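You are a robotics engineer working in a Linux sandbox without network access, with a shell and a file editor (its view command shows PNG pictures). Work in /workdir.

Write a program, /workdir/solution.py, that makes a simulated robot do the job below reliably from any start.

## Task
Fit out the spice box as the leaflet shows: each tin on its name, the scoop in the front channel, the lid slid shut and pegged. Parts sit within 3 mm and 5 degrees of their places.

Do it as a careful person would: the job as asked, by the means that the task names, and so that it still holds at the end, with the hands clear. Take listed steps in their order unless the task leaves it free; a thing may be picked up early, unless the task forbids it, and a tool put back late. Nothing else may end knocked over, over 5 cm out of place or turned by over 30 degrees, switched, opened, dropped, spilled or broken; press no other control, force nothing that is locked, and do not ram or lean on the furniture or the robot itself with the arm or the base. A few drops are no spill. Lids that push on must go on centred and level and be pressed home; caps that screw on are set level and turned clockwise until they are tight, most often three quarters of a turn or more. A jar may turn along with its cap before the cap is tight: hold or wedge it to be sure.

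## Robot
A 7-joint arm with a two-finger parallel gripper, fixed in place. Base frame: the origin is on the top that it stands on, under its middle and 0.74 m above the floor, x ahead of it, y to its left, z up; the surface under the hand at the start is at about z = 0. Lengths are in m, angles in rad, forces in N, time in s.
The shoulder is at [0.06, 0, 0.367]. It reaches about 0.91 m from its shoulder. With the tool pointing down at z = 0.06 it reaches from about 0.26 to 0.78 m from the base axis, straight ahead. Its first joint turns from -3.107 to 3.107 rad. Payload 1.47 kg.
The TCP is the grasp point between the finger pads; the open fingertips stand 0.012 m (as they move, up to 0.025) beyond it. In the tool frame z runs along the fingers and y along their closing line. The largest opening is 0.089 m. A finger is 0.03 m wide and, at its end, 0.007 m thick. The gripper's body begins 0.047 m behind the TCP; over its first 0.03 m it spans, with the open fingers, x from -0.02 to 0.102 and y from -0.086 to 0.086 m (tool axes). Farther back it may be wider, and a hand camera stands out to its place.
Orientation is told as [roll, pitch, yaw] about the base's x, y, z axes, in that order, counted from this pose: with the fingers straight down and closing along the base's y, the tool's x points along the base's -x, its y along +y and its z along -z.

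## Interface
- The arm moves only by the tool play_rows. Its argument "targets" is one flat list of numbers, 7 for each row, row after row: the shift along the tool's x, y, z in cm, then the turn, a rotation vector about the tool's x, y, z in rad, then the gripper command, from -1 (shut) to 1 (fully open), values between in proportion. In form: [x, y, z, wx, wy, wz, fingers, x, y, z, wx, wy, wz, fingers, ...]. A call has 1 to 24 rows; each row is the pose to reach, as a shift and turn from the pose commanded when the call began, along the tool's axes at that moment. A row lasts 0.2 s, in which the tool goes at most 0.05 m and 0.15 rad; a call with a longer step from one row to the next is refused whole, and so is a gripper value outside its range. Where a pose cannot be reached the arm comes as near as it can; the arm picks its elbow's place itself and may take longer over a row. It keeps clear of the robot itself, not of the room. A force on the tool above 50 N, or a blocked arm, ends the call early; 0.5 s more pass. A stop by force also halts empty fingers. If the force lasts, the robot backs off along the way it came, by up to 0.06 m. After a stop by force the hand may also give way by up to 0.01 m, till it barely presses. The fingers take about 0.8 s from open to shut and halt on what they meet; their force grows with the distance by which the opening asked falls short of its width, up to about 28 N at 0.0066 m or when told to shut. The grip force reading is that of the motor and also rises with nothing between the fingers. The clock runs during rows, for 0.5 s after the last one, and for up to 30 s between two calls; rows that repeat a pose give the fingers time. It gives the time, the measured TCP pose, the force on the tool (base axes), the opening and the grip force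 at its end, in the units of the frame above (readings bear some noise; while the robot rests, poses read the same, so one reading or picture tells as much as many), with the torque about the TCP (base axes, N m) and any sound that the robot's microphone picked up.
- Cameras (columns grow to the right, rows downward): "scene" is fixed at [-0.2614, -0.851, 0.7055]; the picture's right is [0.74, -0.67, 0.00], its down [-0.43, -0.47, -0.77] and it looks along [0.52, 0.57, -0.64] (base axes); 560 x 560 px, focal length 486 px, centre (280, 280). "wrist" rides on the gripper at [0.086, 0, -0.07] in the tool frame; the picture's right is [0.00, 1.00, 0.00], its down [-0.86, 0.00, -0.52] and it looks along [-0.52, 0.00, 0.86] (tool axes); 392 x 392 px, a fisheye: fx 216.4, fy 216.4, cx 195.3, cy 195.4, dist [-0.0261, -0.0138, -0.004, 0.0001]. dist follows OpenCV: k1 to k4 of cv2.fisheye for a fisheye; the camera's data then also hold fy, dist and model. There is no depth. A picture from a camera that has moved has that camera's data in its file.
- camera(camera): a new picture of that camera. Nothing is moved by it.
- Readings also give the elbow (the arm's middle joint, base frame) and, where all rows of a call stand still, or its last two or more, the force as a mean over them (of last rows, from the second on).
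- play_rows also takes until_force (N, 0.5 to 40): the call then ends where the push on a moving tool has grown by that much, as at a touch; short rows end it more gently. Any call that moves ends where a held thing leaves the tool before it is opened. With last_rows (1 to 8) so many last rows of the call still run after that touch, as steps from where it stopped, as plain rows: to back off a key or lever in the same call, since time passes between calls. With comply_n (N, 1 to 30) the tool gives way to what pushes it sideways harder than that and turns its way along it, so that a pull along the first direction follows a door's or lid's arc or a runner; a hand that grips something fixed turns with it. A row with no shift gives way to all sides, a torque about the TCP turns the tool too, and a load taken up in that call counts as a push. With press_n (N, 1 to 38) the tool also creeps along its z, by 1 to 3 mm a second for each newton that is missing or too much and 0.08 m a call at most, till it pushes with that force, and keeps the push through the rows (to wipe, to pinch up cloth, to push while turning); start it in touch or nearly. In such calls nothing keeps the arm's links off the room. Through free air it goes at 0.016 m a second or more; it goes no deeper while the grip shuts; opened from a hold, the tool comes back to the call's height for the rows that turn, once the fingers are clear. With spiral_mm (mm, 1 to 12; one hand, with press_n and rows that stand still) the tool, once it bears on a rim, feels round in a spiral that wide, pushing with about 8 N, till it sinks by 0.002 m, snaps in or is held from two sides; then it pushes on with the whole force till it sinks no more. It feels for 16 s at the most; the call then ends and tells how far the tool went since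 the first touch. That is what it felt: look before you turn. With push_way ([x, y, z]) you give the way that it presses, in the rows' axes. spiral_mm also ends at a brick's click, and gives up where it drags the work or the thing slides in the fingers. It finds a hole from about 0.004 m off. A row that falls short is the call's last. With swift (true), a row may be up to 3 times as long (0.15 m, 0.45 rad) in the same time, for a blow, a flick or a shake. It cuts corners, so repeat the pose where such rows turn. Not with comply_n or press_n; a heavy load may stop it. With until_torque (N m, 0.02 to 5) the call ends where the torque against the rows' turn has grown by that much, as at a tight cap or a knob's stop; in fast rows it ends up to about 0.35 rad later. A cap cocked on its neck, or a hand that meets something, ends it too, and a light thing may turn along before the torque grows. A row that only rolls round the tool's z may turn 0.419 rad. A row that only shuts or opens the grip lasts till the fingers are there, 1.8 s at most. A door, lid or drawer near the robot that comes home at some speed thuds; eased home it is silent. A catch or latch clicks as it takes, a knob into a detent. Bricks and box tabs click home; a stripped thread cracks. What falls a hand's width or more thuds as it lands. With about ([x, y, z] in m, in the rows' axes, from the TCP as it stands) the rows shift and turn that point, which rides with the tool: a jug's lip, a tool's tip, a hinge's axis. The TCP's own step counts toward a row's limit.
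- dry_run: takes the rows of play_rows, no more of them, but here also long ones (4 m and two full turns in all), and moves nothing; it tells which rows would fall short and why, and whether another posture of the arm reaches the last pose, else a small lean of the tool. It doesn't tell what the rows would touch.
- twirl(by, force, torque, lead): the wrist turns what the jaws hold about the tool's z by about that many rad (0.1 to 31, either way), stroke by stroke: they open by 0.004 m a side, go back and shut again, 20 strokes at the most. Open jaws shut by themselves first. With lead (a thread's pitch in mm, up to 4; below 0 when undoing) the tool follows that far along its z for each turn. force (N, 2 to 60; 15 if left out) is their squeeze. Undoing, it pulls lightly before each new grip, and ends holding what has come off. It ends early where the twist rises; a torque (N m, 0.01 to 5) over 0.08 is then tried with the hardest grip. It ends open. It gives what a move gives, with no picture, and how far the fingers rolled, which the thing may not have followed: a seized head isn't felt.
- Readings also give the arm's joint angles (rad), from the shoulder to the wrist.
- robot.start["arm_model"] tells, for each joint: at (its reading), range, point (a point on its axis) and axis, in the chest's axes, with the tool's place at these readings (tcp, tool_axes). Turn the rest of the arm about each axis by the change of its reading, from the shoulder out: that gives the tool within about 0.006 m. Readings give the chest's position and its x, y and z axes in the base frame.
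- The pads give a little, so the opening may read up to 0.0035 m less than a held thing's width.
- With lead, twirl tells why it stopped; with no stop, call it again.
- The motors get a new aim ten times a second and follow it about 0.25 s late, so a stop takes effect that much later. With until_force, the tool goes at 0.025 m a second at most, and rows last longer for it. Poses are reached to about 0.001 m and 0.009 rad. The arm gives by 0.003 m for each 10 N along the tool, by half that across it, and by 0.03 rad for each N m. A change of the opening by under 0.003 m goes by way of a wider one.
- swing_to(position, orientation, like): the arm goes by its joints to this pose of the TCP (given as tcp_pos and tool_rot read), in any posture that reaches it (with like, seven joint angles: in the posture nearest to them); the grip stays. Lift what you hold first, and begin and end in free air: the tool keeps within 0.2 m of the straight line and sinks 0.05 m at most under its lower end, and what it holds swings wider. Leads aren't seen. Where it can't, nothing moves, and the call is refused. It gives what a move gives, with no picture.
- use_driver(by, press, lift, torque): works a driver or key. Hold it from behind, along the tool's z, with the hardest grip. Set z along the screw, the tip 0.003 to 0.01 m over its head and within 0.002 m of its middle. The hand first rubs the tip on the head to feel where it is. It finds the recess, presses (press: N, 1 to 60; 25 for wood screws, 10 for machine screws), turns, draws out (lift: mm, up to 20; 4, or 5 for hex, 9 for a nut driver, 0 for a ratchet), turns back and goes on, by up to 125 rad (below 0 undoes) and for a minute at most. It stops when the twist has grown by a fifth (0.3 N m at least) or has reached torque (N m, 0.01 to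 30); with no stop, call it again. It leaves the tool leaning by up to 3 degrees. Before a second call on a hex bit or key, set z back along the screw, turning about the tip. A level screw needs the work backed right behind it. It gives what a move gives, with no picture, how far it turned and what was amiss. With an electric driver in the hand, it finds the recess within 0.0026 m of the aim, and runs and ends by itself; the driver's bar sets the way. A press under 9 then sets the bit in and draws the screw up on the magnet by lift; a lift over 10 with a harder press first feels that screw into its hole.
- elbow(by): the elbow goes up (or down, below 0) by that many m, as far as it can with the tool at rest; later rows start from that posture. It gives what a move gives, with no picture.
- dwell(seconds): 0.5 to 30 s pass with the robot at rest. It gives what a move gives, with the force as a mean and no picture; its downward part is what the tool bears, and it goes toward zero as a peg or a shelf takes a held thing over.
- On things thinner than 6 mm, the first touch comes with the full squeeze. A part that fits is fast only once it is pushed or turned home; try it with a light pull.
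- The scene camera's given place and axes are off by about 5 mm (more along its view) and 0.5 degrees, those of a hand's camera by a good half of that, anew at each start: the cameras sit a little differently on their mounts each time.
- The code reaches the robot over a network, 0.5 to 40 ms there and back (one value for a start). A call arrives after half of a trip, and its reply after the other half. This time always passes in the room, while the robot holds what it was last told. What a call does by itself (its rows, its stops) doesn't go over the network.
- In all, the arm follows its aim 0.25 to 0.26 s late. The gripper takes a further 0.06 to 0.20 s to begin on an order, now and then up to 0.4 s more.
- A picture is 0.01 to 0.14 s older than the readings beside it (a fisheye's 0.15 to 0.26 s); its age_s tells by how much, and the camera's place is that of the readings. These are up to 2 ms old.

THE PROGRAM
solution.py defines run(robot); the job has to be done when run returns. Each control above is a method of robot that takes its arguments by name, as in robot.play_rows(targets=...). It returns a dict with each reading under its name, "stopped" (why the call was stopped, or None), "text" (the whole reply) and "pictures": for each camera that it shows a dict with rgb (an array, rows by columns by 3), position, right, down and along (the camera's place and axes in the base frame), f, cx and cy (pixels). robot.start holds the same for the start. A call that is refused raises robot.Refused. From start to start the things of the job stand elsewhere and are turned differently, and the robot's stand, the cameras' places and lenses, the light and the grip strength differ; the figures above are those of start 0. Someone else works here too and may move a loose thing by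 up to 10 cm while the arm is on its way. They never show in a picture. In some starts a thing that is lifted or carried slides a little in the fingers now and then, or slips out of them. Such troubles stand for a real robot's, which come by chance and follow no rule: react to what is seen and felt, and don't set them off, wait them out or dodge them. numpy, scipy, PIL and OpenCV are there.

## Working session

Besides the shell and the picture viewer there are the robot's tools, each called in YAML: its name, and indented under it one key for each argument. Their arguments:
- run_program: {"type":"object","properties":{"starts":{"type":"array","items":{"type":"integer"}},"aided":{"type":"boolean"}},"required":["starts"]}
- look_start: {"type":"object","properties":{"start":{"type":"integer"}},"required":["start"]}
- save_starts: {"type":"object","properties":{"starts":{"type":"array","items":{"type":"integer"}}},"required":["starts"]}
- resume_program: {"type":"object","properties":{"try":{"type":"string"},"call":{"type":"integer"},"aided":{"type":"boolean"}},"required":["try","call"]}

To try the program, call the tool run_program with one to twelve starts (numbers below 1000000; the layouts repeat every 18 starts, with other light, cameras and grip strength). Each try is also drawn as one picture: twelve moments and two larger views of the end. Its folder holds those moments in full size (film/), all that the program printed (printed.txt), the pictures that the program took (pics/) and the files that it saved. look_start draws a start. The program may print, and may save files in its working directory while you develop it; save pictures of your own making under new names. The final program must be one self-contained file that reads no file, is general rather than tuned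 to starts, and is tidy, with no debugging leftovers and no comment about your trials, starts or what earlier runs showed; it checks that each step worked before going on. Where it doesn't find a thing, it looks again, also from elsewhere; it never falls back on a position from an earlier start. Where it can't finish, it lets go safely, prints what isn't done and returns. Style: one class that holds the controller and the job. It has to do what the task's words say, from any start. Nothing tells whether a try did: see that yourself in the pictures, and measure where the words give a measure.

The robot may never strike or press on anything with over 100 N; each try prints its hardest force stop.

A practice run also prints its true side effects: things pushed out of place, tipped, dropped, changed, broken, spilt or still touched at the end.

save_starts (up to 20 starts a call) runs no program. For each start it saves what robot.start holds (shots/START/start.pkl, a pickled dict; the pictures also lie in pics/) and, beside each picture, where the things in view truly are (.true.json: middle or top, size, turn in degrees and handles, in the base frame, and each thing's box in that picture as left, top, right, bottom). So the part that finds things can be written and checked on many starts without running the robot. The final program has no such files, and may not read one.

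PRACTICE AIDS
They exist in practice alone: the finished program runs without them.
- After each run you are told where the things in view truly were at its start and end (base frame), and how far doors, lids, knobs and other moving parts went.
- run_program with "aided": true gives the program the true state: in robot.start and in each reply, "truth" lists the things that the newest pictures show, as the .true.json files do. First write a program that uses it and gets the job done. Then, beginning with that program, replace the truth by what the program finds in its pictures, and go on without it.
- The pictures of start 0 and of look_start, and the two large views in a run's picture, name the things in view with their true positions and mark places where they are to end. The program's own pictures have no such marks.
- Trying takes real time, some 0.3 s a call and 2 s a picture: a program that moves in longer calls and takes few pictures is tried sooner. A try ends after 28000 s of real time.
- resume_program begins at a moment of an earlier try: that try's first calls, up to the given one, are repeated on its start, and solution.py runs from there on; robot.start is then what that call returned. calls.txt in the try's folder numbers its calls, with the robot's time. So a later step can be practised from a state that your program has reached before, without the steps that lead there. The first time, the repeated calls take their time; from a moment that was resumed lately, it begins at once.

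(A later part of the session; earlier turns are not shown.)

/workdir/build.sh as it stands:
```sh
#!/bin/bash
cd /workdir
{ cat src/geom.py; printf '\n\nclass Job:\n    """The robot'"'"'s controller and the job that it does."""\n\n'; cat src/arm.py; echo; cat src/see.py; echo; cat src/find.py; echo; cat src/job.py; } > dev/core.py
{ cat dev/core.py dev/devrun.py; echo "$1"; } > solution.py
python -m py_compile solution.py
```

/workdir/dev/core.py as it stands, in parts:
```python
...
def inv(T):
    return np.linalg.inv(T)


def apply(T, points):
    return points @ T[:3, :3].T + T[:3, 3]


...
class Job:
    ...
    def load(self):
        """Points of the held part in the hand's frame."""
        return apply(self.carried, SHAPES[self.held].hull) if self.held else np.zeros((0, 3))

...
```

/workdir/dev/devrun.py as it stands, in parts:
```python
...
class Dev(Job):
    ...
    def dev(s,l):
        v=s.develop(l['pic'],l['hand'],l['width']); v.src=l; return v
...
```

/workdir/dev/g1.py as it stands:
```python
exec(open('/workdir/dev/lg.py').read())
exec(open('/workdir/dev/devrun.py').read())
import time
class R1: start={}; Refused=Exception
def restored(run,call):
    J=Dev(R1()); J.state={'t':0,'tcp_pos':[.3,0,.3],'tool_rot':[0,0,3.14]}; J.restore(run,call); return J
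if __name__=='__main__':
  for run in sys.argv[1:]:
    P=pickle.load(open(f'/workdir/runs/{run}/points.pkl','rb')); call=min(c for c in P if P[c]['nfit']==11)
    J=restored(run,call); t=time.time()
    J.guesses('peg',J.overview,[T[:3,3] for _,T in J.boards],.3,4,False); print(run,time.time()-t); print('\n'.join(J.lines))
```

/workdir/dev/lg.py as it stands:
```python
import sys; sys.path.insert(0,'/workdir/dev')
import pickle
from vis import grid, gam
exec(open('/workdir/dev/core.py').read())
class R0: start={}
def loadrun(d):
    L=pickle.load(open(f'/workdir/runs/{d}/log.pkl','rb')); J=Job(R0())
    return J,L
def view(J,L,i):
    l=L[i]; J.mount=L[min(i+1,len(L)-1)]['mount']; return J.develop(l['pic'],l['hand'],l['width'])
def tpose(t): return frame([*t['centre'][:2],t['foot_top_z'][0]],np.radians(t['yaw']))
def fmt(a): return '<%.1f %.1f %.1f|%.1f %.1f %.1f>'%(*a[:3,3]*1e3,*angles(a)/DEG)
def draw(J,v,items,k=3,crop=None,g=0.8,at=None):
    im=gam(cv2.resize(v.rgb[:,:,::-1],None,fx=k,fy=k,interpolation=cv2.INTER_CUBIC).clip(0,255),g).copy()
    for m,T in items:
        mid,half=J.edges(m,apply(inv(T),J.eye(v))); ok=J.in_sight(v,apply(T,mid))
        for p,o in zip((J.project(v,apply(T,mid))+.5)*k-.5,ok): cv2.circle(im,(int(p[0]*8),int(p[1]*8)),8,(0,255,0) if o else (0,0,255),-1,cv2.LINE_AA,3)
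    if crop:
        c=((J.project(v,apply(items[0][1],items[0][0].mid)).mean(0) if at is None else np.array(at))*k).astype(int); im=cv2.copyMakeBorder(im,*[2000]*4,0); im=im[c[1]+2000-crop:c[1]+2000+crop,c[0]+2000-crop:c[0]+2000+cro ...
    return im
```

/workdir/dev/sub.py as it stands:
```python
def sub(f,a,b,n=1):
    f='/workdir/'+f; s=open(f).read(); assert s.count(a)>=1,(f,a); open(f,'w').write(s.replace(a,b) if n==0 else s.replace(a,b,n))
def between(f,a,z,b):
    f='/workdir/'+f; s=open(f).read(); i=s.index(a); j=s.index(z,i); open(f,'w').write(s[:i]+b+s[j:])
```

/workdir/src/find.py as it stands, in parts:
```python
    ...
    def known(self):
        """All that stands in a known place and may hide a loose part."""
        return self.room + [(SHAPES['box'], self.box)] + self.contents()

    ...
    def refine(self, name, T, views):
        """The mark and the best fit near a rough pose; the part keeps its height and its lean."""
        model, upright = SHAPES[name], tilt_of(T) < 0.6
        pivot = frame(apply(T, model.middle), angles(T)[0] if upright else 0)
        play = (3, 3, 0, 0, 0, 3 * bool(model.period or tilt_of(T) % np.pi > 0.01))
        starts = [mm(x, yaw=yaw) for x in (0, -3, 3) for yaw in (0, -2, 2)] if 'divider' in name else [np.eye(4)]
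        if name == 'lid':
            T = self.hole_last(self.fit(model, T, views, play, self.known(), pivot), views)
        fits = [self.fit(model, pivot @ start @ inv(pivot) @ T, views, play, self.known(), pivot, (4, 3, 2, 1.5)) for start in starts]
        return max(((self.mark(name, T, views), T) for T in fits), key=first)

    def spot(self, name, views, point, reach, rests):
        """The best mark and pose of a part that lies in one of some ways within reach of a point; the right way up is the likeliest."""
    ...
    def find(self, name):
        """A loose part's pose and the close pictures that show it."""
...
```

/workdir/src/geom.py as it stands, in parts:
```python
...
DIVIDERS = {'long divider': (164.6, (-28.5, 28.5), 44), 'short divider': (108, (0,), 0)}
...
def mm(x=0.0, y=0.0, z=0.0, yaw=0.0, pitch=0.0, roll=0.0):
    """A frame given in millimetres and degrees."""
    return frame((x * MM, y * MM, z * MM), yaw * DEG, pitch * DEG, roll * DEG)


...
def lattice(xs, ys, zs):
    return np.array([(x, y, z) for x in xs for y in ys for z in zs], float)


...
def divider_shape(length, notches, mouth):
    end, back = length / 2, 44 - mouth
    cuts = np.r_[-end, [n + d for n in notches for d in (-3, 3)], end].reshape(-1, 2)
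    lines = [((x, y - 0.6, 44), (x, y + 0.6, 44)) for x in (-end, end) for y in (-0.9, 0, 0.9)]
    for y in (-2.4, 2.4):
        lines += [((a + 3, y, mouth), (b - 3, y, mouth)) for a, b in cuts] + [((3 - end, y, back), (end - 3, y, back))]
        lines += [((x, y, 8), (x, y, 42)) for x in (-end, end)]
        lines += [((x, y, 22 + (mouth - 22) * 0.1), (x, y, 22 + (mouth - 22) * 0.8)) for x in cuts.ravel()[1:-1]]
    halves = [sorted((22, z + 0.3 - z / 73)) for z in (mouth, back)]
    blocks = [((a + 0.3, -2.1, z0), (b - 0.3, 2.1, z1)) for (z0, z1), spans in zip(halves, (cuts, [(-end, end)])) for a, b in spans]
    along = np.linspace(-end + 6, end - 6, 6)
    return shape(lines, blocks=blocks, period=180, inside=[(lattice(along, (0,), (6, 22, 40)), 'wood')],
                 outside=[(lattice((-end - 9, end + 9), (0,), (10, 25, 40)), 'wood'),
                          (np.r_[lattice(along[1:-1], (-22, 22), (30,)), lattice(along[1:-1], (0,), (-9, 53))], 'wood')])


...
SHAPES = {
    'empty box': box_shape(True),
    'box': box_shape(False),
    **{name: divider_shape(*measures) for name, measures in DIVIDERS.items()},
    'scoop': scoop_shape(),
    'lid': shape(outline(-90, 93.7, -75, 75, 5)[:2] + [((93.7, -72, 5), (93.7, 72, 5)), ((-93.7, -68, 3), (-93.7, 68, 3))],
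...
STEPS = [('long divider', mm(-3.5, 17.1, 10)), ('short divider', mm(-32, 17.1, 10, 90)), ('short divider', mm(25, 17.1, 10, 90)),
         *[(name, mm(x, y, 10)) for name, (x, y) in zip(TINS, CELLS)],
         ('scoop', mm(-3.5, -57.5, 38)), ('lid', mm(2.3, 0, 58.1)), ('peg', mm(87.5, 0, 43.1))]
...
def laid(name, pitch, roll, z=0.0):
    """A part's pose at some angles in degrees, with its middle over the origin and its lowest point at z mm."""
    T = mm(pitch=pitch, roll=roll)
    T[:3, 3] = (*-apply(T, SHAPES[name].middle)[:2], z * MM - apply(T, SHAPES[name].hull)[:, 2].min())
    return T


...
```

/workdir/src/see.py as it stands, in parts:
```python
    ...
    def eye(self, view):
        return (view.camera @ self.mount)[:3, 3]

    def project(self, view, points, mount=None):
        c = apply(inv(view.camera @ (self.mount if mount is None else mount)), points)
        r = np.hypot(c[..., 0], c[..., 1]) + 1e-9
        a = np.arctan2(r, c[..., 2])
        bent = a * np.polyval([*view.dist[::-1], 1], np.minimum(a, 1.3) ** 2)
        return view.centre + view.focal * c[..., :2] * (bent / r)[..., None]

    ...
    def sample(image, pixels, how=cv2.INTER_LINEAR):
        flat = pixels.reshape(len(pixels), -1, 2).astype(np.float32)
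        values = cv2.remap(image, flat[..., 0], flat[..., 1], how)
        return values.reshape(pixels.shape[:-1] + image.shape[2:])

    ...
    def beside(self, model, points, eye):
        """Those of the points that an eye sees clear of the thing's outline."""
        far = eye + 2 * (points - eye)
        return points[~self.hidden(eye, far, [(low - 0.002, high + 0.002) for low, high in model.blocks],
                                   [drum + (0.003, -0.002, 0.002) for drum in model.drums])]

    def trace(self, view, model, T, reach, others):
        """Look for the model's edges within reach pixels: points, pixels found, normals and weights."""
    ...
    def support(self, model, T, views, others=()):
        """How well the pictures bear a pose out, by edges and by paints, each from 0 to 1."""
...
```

```bash
cd /workdir; grep -v -E "UNREACH|POINT|notches|truth" runs/038_start42/notes.txt | cut -c1-150 | head -60; echo ======; grep -v -E "UNREACH|POINT|notches|truth|regrasp" runs/038_start48/notes.txt | cut -c1-150 | head -90
```

```text
 118 c76 v20 room <403.3 66.8 0.0|-128.8 0.0 0.0> <-3.5 -76.0 78.0|0.0 0.0 0.0>
 149 c100 v22 moved <401.7 65.9 0.0|-129.0 0.0 0.0>
 149 c100 v22 guess long divider 0.61 <291.5 -217.1 10.0|45.0 0.0 0.0>
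 149 c100 v22 guess long divider 0.4 <270.5 -241.1 10.0|42.2 0.0 0.0>
 161 c104 v23 spot long divider 0.43 <295.1 -214.1 10.0|45.6 0.0 0.0>
 161 c104 v23 spot long divider 0.48 <264.0 -325.3 10.0|45.6 0.0 0.0>
 161 c105 v23 take long divider 0.1 <264.0 -325.3 60.0|-134.4 0.0 0.0>
 166 c109 v24 spot long divider 0.5 <262.2 -327.1 10.0|45.0 0.0 0.0>
 180 c116 v24 grip long divider 0.005 <0.3 -0.0 0.2|0.4 -0.3 -0.0> False
 196 c127 v25 TROUBLE the long divider did not meet the box's wall
 197 c129 v25 park 0.0 0.4 <260.0 260.0 0.0|60.0 0.0 0.0> <259.9 259.8 50.2|-120.0 -0.3 0.0>
 203 c130 v25 SOUND thud
 203 c130 v25 TROUBLE the long divider slipped out of the fingers
 204 c131 v25 STOP stopped in row 3: the held thing left the tool; the commanded pose is now the measured one <259.8 260.5 147.0|-120.1 -0.5 0.1>
 207 c135 v26 guess long divider 0.33 <347.1 128.3 10.0|50.6 0.0 0.0>
 207 c135 v26 guess long divider 0.31 <269.1 248.3 10.0|61.9 0.0 0.0>
 220 c145 v29 spot long divider 0.28 <385.1 88.3 10.0|48.3 0.0 0.0>
 220 c145 v29 inspect long divider 0.46 <350.6 118.8 67.3|-128.9 -0.0 -135.9>
 261 c153 v29 hook <303.5 109.2 85.0|180.0 0.0 0.0> <302.9 108.3 84.8|179.7 0.1 -0.1>
 274 c159 v30 guess long divider 0.48 <414.5 73.2 10.0|53.4 0.0 0.0>
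 274 c159 v30 guess long divider 0.39 <480.5 19.2 10.0|45.0 0.0 0.0>
 285 c168 v33 spot long divider 0.33 <411.8 78.1 10.0|48.4 0.0 0.0>
 285 c168 v33 inspect long divider 0.42 <407.7 79.8 61.8|46.2 -21.0 6.1>
 285 c168 v33 regrasp 0.1 <2.4 0.0 35.8|180.0 -10.0 0.0> 0.0048 0.0168
 328 c178 v33 grip long divider 0.0 <-0.2 -0.2 0.0|-0.0 -0.5 -0.0> False
 328 c178 v33 TROUBLE the fingers did not close on the long divider
 332 c183 v34 guess long divider 0.46 <419.0 69.5 10.0|47.8 0.0 0.0>
 332 c183 v34 guess long divider 0.41 <479.0 18.5 10.0|45.0 0.0 0.0>
 345 c193 v37 spot long divider 0.31 <420.3 67.5 10.0|48.3 0.0 0.0>
 345 c193 v37 inspect long divider 0.44 <392.6 97.0 36.5|47.4 -4.3 -6.2>
 345 c193 v37 regrasp 1.6 <68.3 0.0 56.4|180.0 0.0 0.0> 0.0048 0.0168
 388 c203 v37 grip long divider 0.0001 <0.2 0.2 -1.2|0.2 0.0 0.1> False
 388 c203 v37 TROUBLE the fingers did not close on the long divider
 393 c209 v38 guess long divider 0.44 <416.7 73.4 10.0|50.6 0.0 0.0>
 393 c209 v38 guess long divider 0.44 <479.7 19.4 10.0|45.0 0.0 0.0>
 406 c219 v41 spot long divider 0.32 <409.0 75.2 10.0|48.5 0.0 0.0>
 406 c219 v41 inspect long divider 0.37 <412.4 79.3 30.2|-133.4 11.1 3.4>
 406 c219 v41 regrasp 5.9 <-67.0 0.0 1.0|0.0 50.0 180.0> 0.0048 0.0168
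 451 c230 v41 grip long divider 0.0 <-0.6 0.3 -0.6|-0.3 -0.2 0.0> False q [ 0.1  0.8  0.5  1.8 -0.6  1.4  0. ]
 451 c230 v41 TROUBLE the fingers did not close on the long divider
 458 c237 v42 guess long divider 0.48 <420.6 71.1 10.0|47.8 0.0 0.0>
 458 c237 v42 guess long divider 0.4 <480.6 20.1 10.0|45.0 0.0 0.0>
 470 c246 v45 spot long divider 0.39 <409.7 75.7 10.0|48.4 0.0 0.0>
 470 c246 v45 inspect long divider 0.48 <391.1 93.9 41.1|48.2 -0.2 -6.3>
 470 c246 v45 regrasp 0.9 <0.0 0.0 56.4|180.0 0.0 0.0> 0.0048 0.0168
 514 c257 v45 grip long divider 0.0001 <-0.3 -0.0 0.1|-0.3 0.1 -0.0> False
 514 c257 v45 TROUBLE the fingers did not close on the long divider
======
  79 c49 v12 guess long divider 0.55 <410.0 -45.0 10.0|92.8 0.0 0.0>
  79 c49 v12 guess long divider 0.39 <407.0 -75.0 10.0|84.4 0.0 0.0>
  94 c54 v13 spot long divider 0.97 <406.1 -47.8 10.0|90.1 0.0 0.0>
  94 c55 v13 take long divider 0.0 <406.1 -47.8 60.0|90.1 0.0 0.0>
  99 c59 v14 spot long divider 0.83 <406.0 -47.7 10.0|90.0 0.0 0.0>
 111 c65 v14 grip long divider 0.0045 <0.5 -0.2 0.5|0.2 0.0 -0.1> False
 116 c69 v14 STOP stopped in row 8: the held thing left the tool; the commanded pose is now the measured one <394.1 -17.2 136.8|110.7 0.1 -0.1>
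 116 c69 v14 TROUBLE the long divider slipped out of the fingers
 120 c74 v15 guess long divider 0.56 <398.4 -41.2 12.4|-88.6 0.0 90.0>
 120 c74 v15 guess long divider 0.33 <331.4 -29.7 10.0|87.2 0.0 0.0>
 134 c84 v18 spot long divider 0.32 <398.8 -40.6 12.4|-87.2 0.0 90.0>
 134 c84 v18 inspect long divider 0.51 <399.6 -39.4 20.3|-86.1 -4.8 90.8>
 134 c84 v18 near lid <268.2 -24.6 10.0|90.0 0.0 0.0>
 134 c84 v18 near short divider <465.9 22.4 10.0|90.1 0.0 0.0>
 181 c93 v18 grip long divider 0.0439 <0.4 0.2 2.0|0.0 -0.1 0.3> True
 184 c97 v18 park 5.3 10.0 <349.3 155.6 81.0|116.8 -78.0 90.0> <373.5 155.9 106.4|-63.7 57.9 0.3>
 212 c108 v18 laid <347.1 162.0 81.7|117.8 -77.8 89.0> q [ 0.2  0.5 -0.3  2.3  1.1  1.3 -2.9]
 229 c119 v20 standing 0.15364471 <345.5 161.6 81.5|117.8 -76.8 88.8>
 231 c122 v21 guess long divider 0.44 <342.7 273.9 10.0|118.1 0.0 0.0>
 231 c122 v21 guess long divider 0.42 <258.7 228.9 10.0|118.1 0.0 0.0>
 244 c132 v24 spot long divider 0.39 <338.4 272.0 10.0|117.5 0.0 0.0>
 244 c132 v24 inspect long divider 0.46 <338.2 272.0 16.5|116.5 -6.5 3.4>
 291 c142 v24 hook <317.5 270.4 85.5|180.0 0.0 0.0> <316.6 269.3 85.1|179.9 -0.2 0.3>
 301 c149 v25 guess long divider 0.53 <383.5 279.4 10.0|106.9 0.0 0.0>
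 301 c149 v25 guess long divider 0.36 <374.5 309.4 10.0|106.9 0.0 0.0>
 315 c158 v28 spot long divider 0.47 <386.0 277.9 10.0|109.5 0.0 0.0>
 315 c158 v28 inspect long divider 0.53 <385.2 280.5 54.3|109.5 0.2 -177.8>
 361 c167 v28 hook <421.4 280.2 70.7|-0.0 0.0 0.0> <421.1 280.5 70.8|0.0 -0.6 0.0>
 371 c174 v29 guess long divider 0.44 <341.4 271.2 10.0|115.3 0.0 0.0>
 371 c174 v29 guess long divider 0.39 <287.4 244.2 10.0|112.5 0.0 0.0>
 388 c184 v32 spot long divider 0.29 <340.8 270.3 10.0|118.2 0.0 0.0>
 388 c184 v32 inspect long divider 0.47 <341.9 269.7 80.2|115.8 -1.0 -176.5>
 434 c194 v32 hook <367.5 269.5 97.7|-0.0 0.0 0.0> <368.4 269.5 96.9|0.0 -0.2 -0.2>
 444 c200 v33 guess long divider 0.42 <282.5 245.5 10.0|112.5 0.0 0.0>
 444 c200 v33 guess long divider 0.41 <258.5 224.5 10.0|118.1 0.0 0.0>
 460 c210 v36 spot long divider 0.33 <258.7 231.6 10.0|111.5 0.0 0.0>
 460 c210 v36 inspect long divider 0.38 <246.1 228.3 17.2|-65.5 6.1 -1.3>
 460 c211 v36 take long divider 0.0 <249.3 224.0 66.9|-65.5 6.1 -1.3>
 496 c215 v37 spot long divider 0.38 <246.0 228.3 17.2|-65.4 6.1 -1.3>
 515 c225 v37 grip long divider 0.0058 <-0.6 -0.8 -0.2|-0.2 -0.1 0.2> False
 531 c237 v40 TROUBLE the box is no longer in sight
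 533 c239 v40 park 0.0 0.7 <80.0 400.0 0.0|-60.0 0.0 0.0> <79.7 400.5 49.8|-60.0 -0.1 0.0>
 544 c243 v40 park 0.0 1.1 <80.0 -280.0 0.0|20.0 0.0 0.0> <79.5 -280.2 49.8|20.0 -0.1 -0.0>
 550 c244 v40 STOP stopped in row 10: the force on the tool passed its limit at 64 N (the readings are from after the stop); the commanded pose is now
 550 c244 v40 TROUBLE the arm did not get to [ 0.079 -0.28   0.135]: stopped in row 10: the force on the tool passed its limit at 64 N (the readings a
 550 c246 v40 park 0.0 1.0 <80.0 -280.0 0.0|180.0 0.0 0.0> <80.6 -280.0 49.8|180.0 -0.1 0.0>
 555 c247 v40 STOP stopped in row 7: the held thing left the tool; the commanded pose is now the measured one <139.7 232.6 154.4|-68.5 3.3 2.9>
 555 c247 v40 TROUBLE the long divider slipped out of the fingers
 558 c250 v41 guess long divider 0.49 <68.6 354.1 10.0|81.6 0.0 0.0>
 558 c250 v41 guess long divider 0.44 <101.6 354.1 10.0|87.2 0.0 0.0>
 572 c259 v44 spot long divider 0.11 <63.2 381.8 0.0|79.4 0.0 0.0>
 572 c259 v44 inspect long divider 0.17 <55.7 341.0 59.4|-97.4 -0.1 -155.0>
 602 c269 v47 spot long divider 0.15 <73.6 388.7 0.0|82.8 0.0 0.0>
 602 c269 v47 inspect long divider 0.19 <89.8 334.6 41.6|-97.4 0.3 61.5>
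 637 c279 v50 spot long divider 0.18 <96.7 281.9 0.0|173.0 0.0 0.0>
 637 c279 v50 inspect long divider 0.34 <127.5 278.5 67.4|172.7 3.7 -174.4>
 692 c303 v56 TROUBLE the box was not found
 694 c305 v56 guess long divider 0.39 <407.0 -75.0 10.0|84.4 0.0 0.0>
 694 c305 v56 guess long divider 0.34 <476.0 -90.0 10.0|81.6 0.0 0.0>
 707 c309 v57 spot long divider 0.19 <423.4 -48.0 10.0|90.6 0.0 0.0>
 707 c309 v57 spot long divider 0.33 <337.6 -36.3 10.0|86.2 0.0 0.0>
 719 c318 v60 spot long divider 0.22 <342.8 -25.7 10.0|89.9 0.0 0.0>
 719 c318 v60 inspect long divider 0.25 <344.7 -34.7 7.2|-89.8 -1.8 78.4>
 746 c321 v61 spot long divider 0.35 <468.6 -83.9 10.0|87.4 0.0 0.0>
 746 c321 v61 spot long divider 0.57 <465.8 -146.2 10.0|89.7 0.0 0.0>
 746 c322 v61 take long divider 0.0 <465.8 -146.2 60.0|89.7 0.0 0.0>
 751 c326 v62 spot long divider 0.5 <466.1 -139.3 10.0|90.3 0.0 0.0>
 769 c337 v62 grip long divider 0.0049 <0.2 0.2 0.1|-0.2 0.0 0.1> False
 795 c351 v63 TROUBLE the long divider did not meet the box's wall
```

```bash
cd /workdir; cat > /tmp/e1.py <<'E'
exec(open('/workdir/dev/sub.py').read())
sub('src/geom.py',"inside=[(lattice(along, (0,), (6, 22, 40)), 'wood')],","inside=[(lattice(along, (0,), (6, 22, 40)), 'wood brass')],")
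sub('src/find.py',"""[mm(x, yaw=yaw) for x in (0, -3, 3) for yaw in (0, -2, 2)] if 'divider' in name else [np.eye(4)]""",
"""[np.eye(4)] + [mm(x, y, yaw=yaw) for x, y, yaw in product((-3, 3), (-3.5, 0, 3.5), (-1.5, 1.5)) if name in DIVIDERS]""")
E
python /tmp/e1.py; ./build.sh; cat > dev/d1.py <<'E'
exec(open('/workdir/dev/g1.py').read().rsplit('if __name__',1)[0])
import glob,re
for d in sorted(glob.glob('/workdir/runs/03[18]_*')):
    L=pickle.load(open(d+'/log.pkl','rb')); N=open(d+'/notes.txt').read()
    P=pickle.load(open(d+'/points.pkl','rb'))
    if not P: continue
    m=re.search(r'v(\d+) spot long divider ([\d.]+)',N)
    if not m: continue
    J=restored(d.split('/')[-1],min(P)); i=int(m.group(1)); l=L[i]; v=J.dev(l); J.mount=l['mount']; J.box=l['box']
    if not l['truth']: continue
    out=[]
    for t in l['truth']:
        if 'divider' in t['name'] and 'board' not in t['name']:
            p=np.array(t['centre'])
            mark,T=J.spot('long divider',[v],p,0.025,[laid('long divider',0,0,10)])
            e,pa=J.support(SHAPES['long divider'],T,[v],J.known())
            out.append('%s %.2f e%.2f p%.2f d%.1f'%(t['name'][:5],mark,e,pa,np.linalg.norm(T[:2,3]-p[:2])*1e3))
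    print(d.split('/')[-1],m.group(2),' | '.join(out))
E
python dev/d1.py
```

```text
031_start16 0.96 long  0.96 e0.92 p1.05 d0.9 | short 0.27 e0.39 p0.69 d28.3 | short 0.76 e0.73 p1.05 d28.1
031_start2 0.99 long  0.99 e0.94 p1.05 d1.3 | short 0.67 e0.70 p0.96 d30.2 | short 0.84 e0.80 p1.05 d27.1
031_start5 0.95 long  0.95 e0.90 p1.05 d1.0 | short 0.79 e0.75 p1.05 d27.5 | short 0.75 e0.71 p1.05 d29.2
031_start9 0.99 long  0.99 e0.94 p1.05 d1.4 | short 0.77 e0.74 p1.04 d28.1 | short 0.76 e0.72 p1.05 d29.2
038_start36 0.92 long  0.92 e0.88 p1.05 d0.8 | short 0.57 e0.64 p0.89 d28.0 | short 0.75 e0.71 p1.05 d29.4
038_start42 0.43 long  0.55 e0.87 p0.63 d1.2 | short 0.86 e0.82 p1.05 d28.1 | short 0.44 e0.61 p0.73 d29.1
038_start48 0.97 long  0.97 e0.92 p1.05 d0.8 | short 0.70 e0.67 p1.05 d27.7 | short 0.78 e0.75 p1.05 d29.2Traceback (most recent call last):
  File "/workdir/dev/d1.py", line 9, in <module>
    J=restored(d.split('/')[-1],min(P)); i=int(m.group(1)); l=L[i]; v=J.dev(l); J.mount=l['mount']; J.box=l['box']
  File "<string>", line 6, in restored
  File "<string>", line 37, in restore
  File "<string>", line 884, in find_walls
  File "<string>", line 865, in ground
    return umr_maximum(a, axis, None, out, keepdims, initial, where)
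ValueError: zero-size array to reduction operation maximum which has no identity
```

```bash
cd /workdir; cat > /tmp/a.py <<'E'
exec(open('/workdir/dev/g1.py').read().rsplit('if __name__',1)[0])
d='038_start42'; L=pickle.load(open(f'/workdir/runs/{d}/log.pkl','rb')); P=pickle.load(open(f'/workdir/runs/{d}/points.pkl','rb'))
J=restored(d,min(P)); l=L[23]; v=J.dev(l); J.mount=l['mount']; J.box=l['box']
mark,T=J.spot('long divider',[v],np.array([.295,-.214,0]),0.025,[laid('long divider',0,0,10)])
m=SHAPES['long divider']
im=draw(J,v,[(m,T)],k=3)
for pts,paints,sign in m.spots:
    w=apply(T,pts if sign>0 else J.beside(m,pts,apply(inv(T),J.eye(v)))); px=J.project(v,w)
    val=sum(J.sample(v.paint[p],px) for p in paints)
    print(sign,np.round(val,1)); 
    if sign>0: print(np.round(J.sample(v.hue,px),2))
    for p in px: cv2.circle(im,tuple(((p+.5)*3).astype(int)),3,(255,0,0) if sign>0 else (0,255,255),-1)
cv2.imwrite('/workdir/v/a.png',im)
E
python /tmp/a.py
```

```text
1 [1. 1. 1. 1. 1. 1. 1. 1. 1. 1. 1. 1. 1. 1. 1. 1. 1. 1.]
[[ 0.36  0.51 -1.23]
 [ 0.37  0.52 -1.07]
 [ 0.33  0.42 -0.51]
 [ 0.38  0.53 -1.35]
 [ 0.41  0.53 -1.19]
 [ 0.32  0.41 -0.41]
 [ 0.37  0.52 -1.27]
 [ 0.37  0.51 -1.15]
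 [ 0.3   0.37 -0.36]
 [ 0.37  0.48 -1.29]
 [ 0.37  0.52 -1.15]
 [ 0.3   0.4  -0.39]
 [ 0.36  0.52 -1.29]
 [ 0.36  0.51 -1.15]
 [ 0.29  0.4  -0.39]
 [ 0.33  0.47 -1.1 ]
 [ 0.37  0.49 -1.08]
 [ 0.28  0.34 -0.4 ]]
-1 [0. 0. 0. 0.]
-1 [1. 0. 1. 0. 1. 0. 1. 0.]
```

View /workdir/v/a.png

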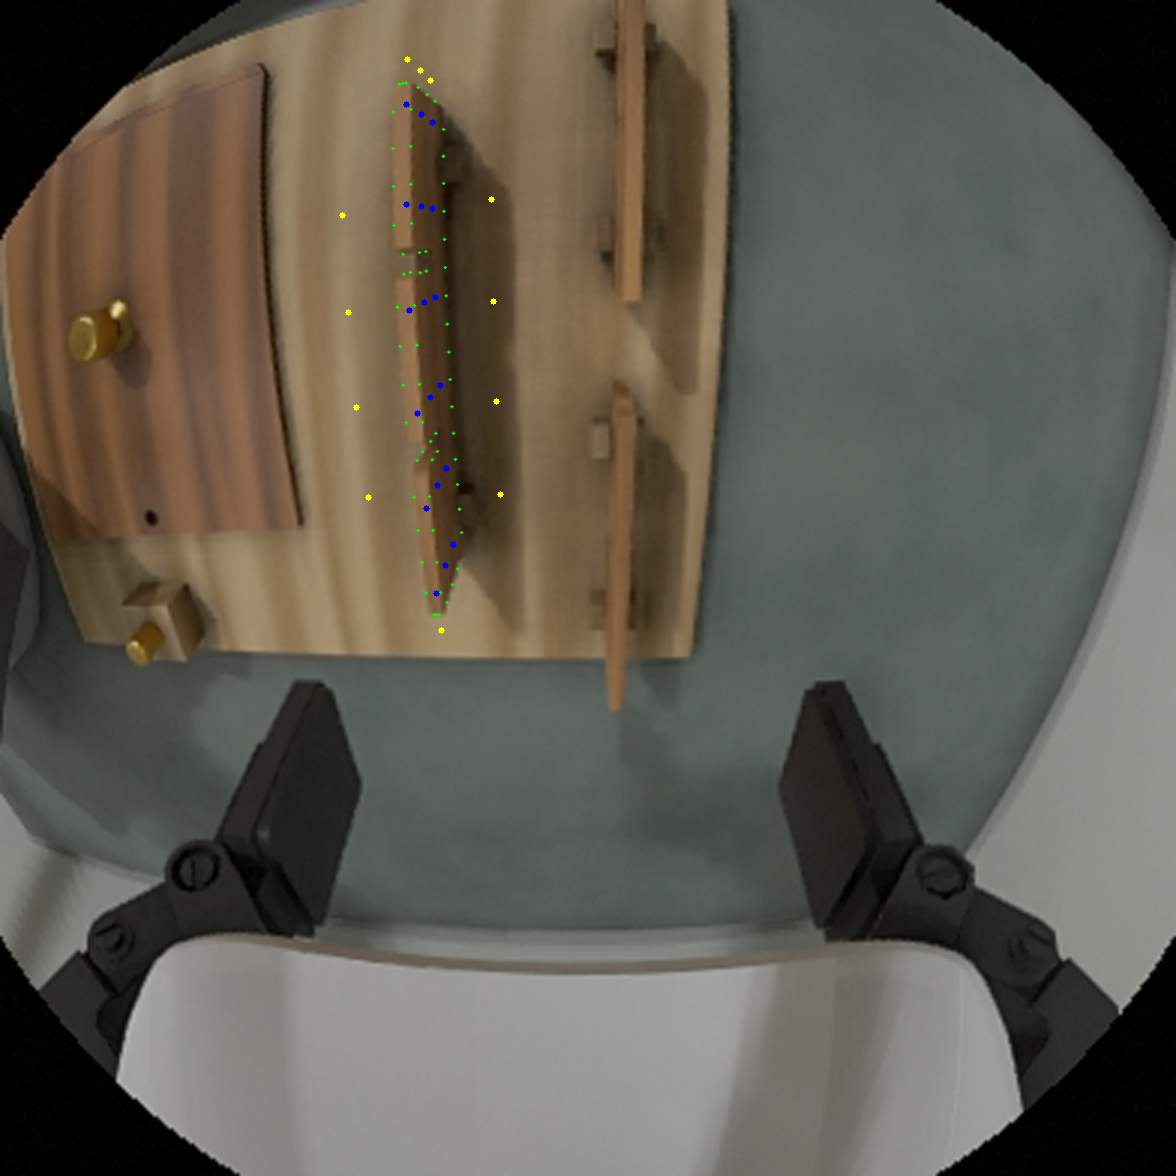

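```bash
cd /workdir; python - <<'E'
exec(open('/workdir/dev/sub.py').read())
sub('src/geom.py',"(6, 22, 40)), 'wood brass')],","(6, 22, 40)), 'wood')],")
E
./build.sh; cat > dev/d1.py <<'E'
exec(open('/workdir/dev/g1.py').read().rsplit('if __name__',1)[0])
import glob,re
def stretch(J,model,T,views):
    xs,hits=[],[]
    for view in views:
        mid, found, _, weight = J.trace(view, model, T, 1.5, J.known())
        hits += list(np.minimum(1, 2 * weight) * (np.linalg.norm(found - J.project(view, apply(T, mid)), axis=1) < 0.8)); xs+=list(mid[:,0])
    xs,hits=np.array(xs),np.array(hits)
    near=np.abs(xs[:,None]-xs)<0.012
    return ((near@hits+0.5)/(near.sum(1)+1)).min() if len(xs) else 0
def light(d):
    P=pickle.load(open(d+'/points.pkl','rb')); p=P[min(P)]
    J=Dev(R1()); J.state={'t':0,'tcp_pos':[.3,0,.3],'tool_rot':[0,0,3.14]}; J.room=[(SHAPES['leaflet'],T) for T in p['leaf']]; J.boards=p['boards']; return J
if __name__=='__main__':
 for d in sorted(glob.glob('/workdir/runs/03[18]_*')):
    L=pickle.load(open(d+'/log.pkl','rb')); N=open(d+'/notes.txt').read()
    m=re.search(r'v(\d+) spot long divider ([\d.]+)',N)
    if not m: continue
    J=light(d); i=int(m.group(1)); l=L[i]; v=J.dev(l); J.mount=l['mount']; J.box=l['box']
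    if not l['truth']: continue
    out=[]
    for t in l['truth']:
        if 'divider' in t['name'] and 'board' not in t['name']:
            p=np.array(t['centre'])
            mark,T=J.spot('long divider',[v],p,0.035,[laid('long divider',0,0,10)])
            e,pa=J.support(SHAPES['long divider'],T,[v],J.known())
            out.append('%s e%.2f p%.2f s%.2f d%.0f'%(t['name'][:5],e,pa,stretch(J,SHAPES['long divider'],T,[v]),np.linalg.norm(T[:2,3]-p[:2])*1e3))
    print(d.split('/')[-1],m.group(2),' | '.join(out))
    for m in re.finditer(r'v(\d+) inspect (long divider|short divider) ([\d.]+) <(.*?)>',N):
        i=int(m.group(1)); vs=[J.dev(L[k]) for k in (i-2,i-1,i)]; J.box=L[i]['box']; J.fitted=[(SHAPES[n],T) for n,T in STEPS[:L[i]['nfit']]]
        a=[float(x) for x in m.group(4).replace('|',' ').split()]; T=mm(*a); model=SHAPES[m.group(2)]
        dist=min([np.linalg.norm(np.array(t['centre'])-apply(T,model.middle)) for l in L[i-2:i+1] for t in l['truth'] if m.group(2) in t['name']]+[9])
        e,pa=J.support(model,T,vs,J.known())
        print('    ',i,m.group(2)[:5],m.group(3),'e%.2f p%.2f s%.2f d%.0f'%(e,pa,stretch(J,model,T,vs),dist*1e3))
E
python dev/d1.py
```

```text
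031_start16 0.96 long  e0.92 p1.05 s0.69 d1 | short e0.33 p0.68 s0.04 d28 | short e0.69 p1.05 s0.32 d28
031_start2 0.99 long  e0.94 p1.05 s0.69 d1 | short e0.70 p0.96 s0.31 d30 | short e0.80 p1.05 s0.42 d27
     27 short 0.79 e0.84 p1.02 s0.80 d2
     31 short 0.82 e0.89 p1.02 s0.82 d1
     35 short 0.78 e0.82 p1.04 s0.61 d1
     39 short 0.73 e0.83 p0.97 s0.76 d2
     43 short 0.74 e0.80 p1.04 s0.57 d1
     47 short 0.78 e0.83 p1.04 s0.70 d1
     51 short 0.74 e0.81 p1.01 s0.66 d1
     55 short 0.81 e0.87 p1.02 s0.75 d0
     59 short 0.75 e0.84 p1.00 s0.66 d1
     63 short 0.82 e0.88 p1.02 s0.75 d1
     67 short 0.75 e0.81 p1.01 s0.66 d1
031_start5 0.95 long  e0.90 p1.05 s0.69 d1 | short e0.75 p1.05 s0.41 d28 | short e0.71 p1.03 s0.39 d29
031_start9 0.99 long  e0.94 p1.05 s0.69 d1 | short e0.74 p1.04 s0.50 d28 | short e0.73 p1.02 s0.41 d29
038_start36 0.92 long  e0.88 p1.05 s0.50 d1 | short e0.66 p0.82 s0.17 d28 | short e0.71 p1.00 s0.40 d29
     24 short 0.47 e0.68 p0.77 s0.59 d52
     28 short 0.39 e0.56 p0.78 s0.39 d75
038_start42 0.43 long  e0.87 p0.63 s0.62 d1 | short e0.82 p1.05 s0.65 d28 | short e0.61 p0.73 s0.05 d29
     29 long  0.46 e0.66 p0.77 s0.37 d332
     33 long  0.42 e0.55 p0.84 s0.41 d313
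     37 long  0.44 e0.53 p0.92 s0.30 d328
     41 long  0.37 e0.46 p0.84 s0.20 d315
     45 long  0.48 e0.59 p0.89 s0.36 d327
038_start48 0.97 long  e0.92 p1.05 s0.69 d1 | short e0.67 p1.04 s0.17 d28 | short e0.75 p0.99 s0.42 d29
     18 long  0.51 e0.83 p0.68 s0.72 d1
     24 long  0.46 e0.60 p0.86 s0.42 d110
     28 long  0.53 e0.64 p0.93 s0.44 d126
     32 long  0.47 e0.65 p0.81 s0.47 d116
     36 long  0.38 e0.54 p0.78 s0.27 d133
     44 long  0.17 e0.53 p0.35 s0.39 d473
     47 long  0.19 e0.47 p0.43 s0.02 d467
     50 long  0.34 e0.53 p0.72 s0.23 d384
     60 long  0.25 e0.63 p0.45 s0.38 d135
038_start49 0.45 long  e0.95 p0.63 s0.60 d1 | short e0.63 p0.84 s0.38 d34 | short e0.60 p0.71 s0.05 d19
038_start50 1.0 long  e0.95 p1.05 s0.68 d1 | short e0.67 p1.05 s0.32 d29 | short e0.83 p1.05 s0.44 d28
     18 long  0.56 e0.83 p0.74 s0.73 d1
     22 long  0.56 e0.80 p0.68 s0.61 d5
     28 long  0.29 e0.54 p0.59 s0.36 d279
     31 long  0.2 e0.38 p0.61 s0.14 d251
038_start53 0.99 long  e0.94 p1.05 s0.61 d0 | short e0.72 p1.04 s0.46 d28 | short e0.78 p1.05 s0.42 d29
```

```bash
cd /workdir; grep -H "LANDED.*divider" runs/*/notes.txt | cut -c1-200; ls dev; grep -H -E "slipped|left the tool" runs/03*/notes.txt runs/02*/notes.txt runs/01*/notes.txt | grep -v STOP | cut -c1-140 | head -40
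```

```text
runs/016_start3/notes.txt: 107 c72 v15 LANDED long divider [0.263, 0.312, 0.044] tilt 90 [0.01, 0.078] from [0.282 0.295 0.   ]
runs/016_start3/notes.txt: 320 c244 v24 LANDED short divider [0.079, 0.321, 0.022] tilt 0 [0.0, 0.044] from [0.06  0.315 0.   ]
runs/016_start8/notes.txt: 125 c83 v15 LANDED long divider [0.359, 0.112, 0.022] tilt 0 [0.0, 0.044] from [0.345 0.127 0.   ]
runs/016_start8/notes.txt: 181 c126 v21 LANDED short divider [0.434, 0.021, 0.019] tilt 72 [0.01, 0.028] from [0.391 0.064 0.   ]
runs/016_start8/notes.txt: 231 c163 v27 LANDED short divider [0.34, 0.195, 0.059] tilt 35 [0.01, 0.108] from [0.28  0.213 0.   ]
b1.py
ba0.py
base.py
c1.py
cal0.npy
cals.pkl
core.py
d1.py
devrun.py
ds.py
e1.py
e2.py
e3.py
e4.py
e5.py
e6.py
e7.py
exp1.py
exp2.py
exp3.py
exp4.py
fin.py
g1.py
g2.py
g3.py
g4.py
g9.pkl
geo.py
h1.py
i1.py
kin.py
lay.py
letters.pkl
lg.py
m1.py
o1.py
o2.py
o3.py
off.py
p.py
r1.py
r2.py
s1.py
s2.py
s3.py
sc.py
sol_013.py
sub.py
t1.py
t2.py
t3.py
t4.py
t5.py
vis.py
w1.py
w2.py
runs/031_start2/notes.txt: 240 c173 v23 TROUBLE the short divider slipped out of the fingers
runs/036_start16/notes.txt: 890 c573 v7 TROUBLE the peg slipped out of the fingers
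runs/038_start42/notes.txt: 203 c130 v25 TROUBLE the long divider slipped out of the fingers
runs/038_start48/notes.txt: 116 c69 v14 TROUBLE the long divider slipped out of the fingers
runs/038_start48/notes.txt: 555 c247 v40 TROUBLE the long divider slipped out of the fingers
runs/038_start49/notes.txt:1132 c774 v110 TROUBLE the peg slipped out of the fingers
runs/038_start49/notes.txt:1174 c808 v115 TROUBLE the peg slipped out of the fingers
runs/038_start50/notes.txt: 115 c64 v14 TROUBLE the long divider slipped out of the fingers
runs/013_start11/notes.txt:    raise Trouble(f'the {name} slipped out of the fingers')
runs/013_start11/notes.txt:<run_path>.Trouble: the peg slipped out of the fingers
runs/015_start2/notes.txt: 362 c277 v27 TROUBLE the short divider slipped out of the fingers
runs/015_start9/notes.txt: 644 c529 v31 TROUBLE the turmeric slipped out of the fingers
```

```bash
cd /workdir; grep -B4 "slipped" runs/031_start2/notes.txt | cut -c1-170 | head -12; echo; grep -B3 "slipped" runs/015_start9/notes.txt | cut -c1-170| head; echo;  grep -B3 "slipped" runs/015_start2/notes.txt | cut -c1-170| head; echo; grep -v -E "UNREACH|POINT|notches|regrasp" runs/038_start36/notes.txt | cut -c1-150 | sed -n 1,60p
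```

```text
 220 c158 v22 spot short divider 1.0 <416.1 24.5 10.0|90.1 0.0 0.0>
 220 c159 v22 take short divider 0.1 <416.1 46.5 60.0|90.1 0.0 0.0>
 225 c163 v23 spot short divider 0.93 <415.9 24.5 10.0|90.1 0.0 0.0>
 238 c171 v23 grip short divider 0.0048 <-0.1 -0.1 -0.0|-0.4 -0.1 -0.2> False
 240 c173 v23 TROUBLE the short divider slipped out of the fingers

 622 c511 v31 spot turmeric 0.98 <308.0 483.2 10.0|0.0 0.0 0.0>
 639 c525 v31 grip turmeric 0.0142 <0.0 -0.1 0.2|-0.2 0.2 -0.4>
 644 c529 v31 STOP stopped in row 9: the held thing left the tool; the commanded pose is now the measured one <337.0 351.8 144.2|-79.7 0.3 -0.2>
 644 c529 v31 TROUBLE the turmeric slipped out of the fingers

 347 c266 v26 take short divider 0.0 <69.1 319.8 50.0|-117.6 0.0 0.0>
 351 c269 v27 spot short divider 0.92 <79.1 339.0 0.0|62.2 0.0 0.0>
 360 c275 v27 grip short divider 0.0047 <0.2 -0.2 0.0|0.0 0.2 0.1>
 362 c277 v27 TROUBLE the short divider slipped out of the fingers

  83 c51 v12 guess long divider 0.41 <303.0 -574.0 10.0|87.2 0.0 0.0>
  83 c51 v12 guess long divider 0.37 <359.1 -289.9 10.0|90.0 0.0 0.0>
  93 c54 v13 spot long divider 0.92 <301.6 -572.6 10.0|89.7 0.0 0.0>
  93 c55 v13 take long divider 0.0 <301.6 -572.6 60.0|89.7 0.0 0.0>
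  98 c59 v14 spot long divider 0.85 <301.3 -572.4 10.0|89.6 0.0 0.0>
 114 c69 v14 grip long divider 0.0049 <-0.3 -0.0 0.1|-0.0 0.1 0.0> False
 122 c76 v15 truth [0.1 0.2 0.1] tilt 0 exp 0 w 4.9
 133 c82 v15 wall -0.6 -0.6
 143 c91 v15 down long divider <-0.0 0.3 41.9|-0.1 -0.1 0.2>
 148 c93 v15 home <0.3 -0.0 0.1|-0.1 -0.1 0.2>
 154 c100 v16 seated long divider 0.98 0.53 <-0.5 0.3 -0.1|0.3 0.0 0.0>
 154 c100 v16 guess short divider 0.39 <360.0 -640.0 10.0|85.9 0.0 0.0>
 154 c100 v16 guess short divider 0.38 <362.1 -286.9 10.0|90.0 0.0 0.0>
 163 c103 v17 spot short divider 0.85 <360.5 -643.1 10.0|89.7 0.0 0.0>
 163 c104 v17 take short divider 0.2 <360.6 -621.1 60.0|89.7 0.0 0.0>
 167 c108 v18 spot short divider 0.81 <360.6 -643.0 10.0|89.6 0.0 0.0>
 181 c116 v18 grip short divider 0.005 <-0.1 -0.3 -0.1|-0.0 0.2 -0.1> False
 189 c122 v19 truth [0.2 0.5 0.3] tilt 0 exp 0 w 5.0
 201 c129 v19 wall -0.3 -0.1
 207 c134 v19 down short divider <-0.5 -0.4 37.4|-0.0 0.2 0.2>
 212 c136 v19 home <-0.6 0.0 -0.4|0.0 -0.2 -0.1>
 218 c143 v20 seated short divider 0.91 0.74 <-0.1 -0.1 -0.2|0.1 0.0 0.0>
 218 c143 v20 guess short divider 0.38 <362.1 -286.9 10.0|90.0 0.0 0.0>
 218 c143 v20 guess short divider 0.37 <360.0 -502.0 10.0|90.0 0.0 0.0>
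 229 c146 v21 spot short divider 0.0 <351.0 -275.5 0.0|90.4 0.0 0.0>
 229 c146 v21 spot short divider 0.0 <350.7 -330.7 0.0|88.7 0.0 0.0>
 242 c155 v24 spot short divider 0.37 <348.8 -273.0 10.0|90.1 0.0 0.0>
 242 c155 v24 inspect short divider 0.47 <349.5 -277.7 62.1|90.2 0.3 -178.2>
 282 c163 v24 hook <316.8 -289.4 81.4|-160.0 -15.0 0.0> <317.0 -289.4 81.1|-160.0 -14.9 0.0>
 289 c169 v25 guess short divider 0.36 <344.4 -327.1 10.0|90.0 0.0 0.0>
 289 c169 v25 guess short divider 0.36 <296.4 -219.1 10.0|175.9 0.0 0.0>
 302 c179 v28 spot short divider 0.33 <351.1 -332.6 10.0|89.9 0.0 0.0>
 302 c179 v28 inspect short divider 0.39 <351.5 -332.9 8.2|89.6 12.3 -0.6>
 341 c186 v28 hook <330.3 -328.2 78.6|180.0 0.0 0.0> <330.6 -328.5 78.6|179.9 0.1 0.3>
 352 c192 v29 guess short divider 0.36 <367.3 -496.2 10.0|90.0 0.0 0.0>
 352 c192 v29 guess short divider 0.35 <355.3 -334.2 10.0|90.0 0.0 0.0>
 365 c201 v32 spot short divider 0.66 <362.0 -502.8 10.0|90.0 0.0 0.0>
 365 c202 v32 take short divider 0.1 <362.0 -480.8 60.0|90.0 0.0 0.0>
 378 c206 v33 spot short divider 0.73 <362.0 -502.8 10.0|-90.1 0.0 0.0>
 392 c214 v33 grip short divider 0.0048 <-0.1 0.2 0.3|0.1 0.0 -0.1> False
 401 c221 v34 truth [0.6 0.  0.2] tilt 0 exp 0 w 4.8
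 413 c228 v34 wall 0.1 0.1
 423 c237 v34 down short divider <0.6 0.2 37.8|0.0 -0.1 0.0>
 427 c239 v34 home <-0.1 -0.1 0.3|0.0 0.3 -0.1>
 434 c246 v35 seated short divider 0.86 0.74 <0.7 -0.3 0.1|0.0 0.0 0.0>
 434 c246 v35 guess turmeric 0.46 <251.1 -16.9 10.0|0.0 0.0 0.0>
 434 c246 v35 guess turmeric 0.17 <341.1 -91.9 10.0|0.0 0.0 0.0>
 443 c250 v36 spot turmeric 0.44 <250.6 -17.1 10.0|0.0 0.0 0.0>
 443 c250 v36 spot turmeric 0.47 <250.6 -17.0 10.0|0.0 0.0 0.0>
 443 c251 v36 take turmeric 0.6 <250.6 -17.0 69.5|111.0 0.0 0.0>
 448 c254 v37 spot turmeric 0.46 <250.5 -16.7 10.0|-69.0 0.0 0.0>
 465 c267 v37 grip turmeric 0.0137 <0.2 -0.5 0.1|0.1 0.0 0.1> False
 473 c274 v38 truth [ 0.7 -0.5  0.1] tilt 0 exp 0 w 13.7
 473 c274 v38 hold turmeric 0.64 <0.2 -0.4 1.2|-0.0 0.0 -0.4> 0.7 <0.2 -0.5 -1.1|0.0 -1.8 -0.7>
 483 c278 v38 down turmeric <-0.5 0.3 1.3|-0.1 -0.0 0.3>
 490 c285 v39 seated turmeric 0.85 0.88 <-0.0 -0.0 0.3|0.0 0.0 0.0>
 490 c285 v39 guess chilli 0.55 <341.1 -91.9 10.0|0.0 0.0 0.0>
 490 c285 v39 guess chilli 0.14 <329.1 70.1 10.0|0.0 0.0 0.0>
 496 c288 v40 spot chilli 0.74 <341.5 -92.4 10.0|0.0 0.0 0.0>
 496 c289 v40 take chilli 0.0 <341.5 -92.4 69.5|92.0 0.0 0.0>
```

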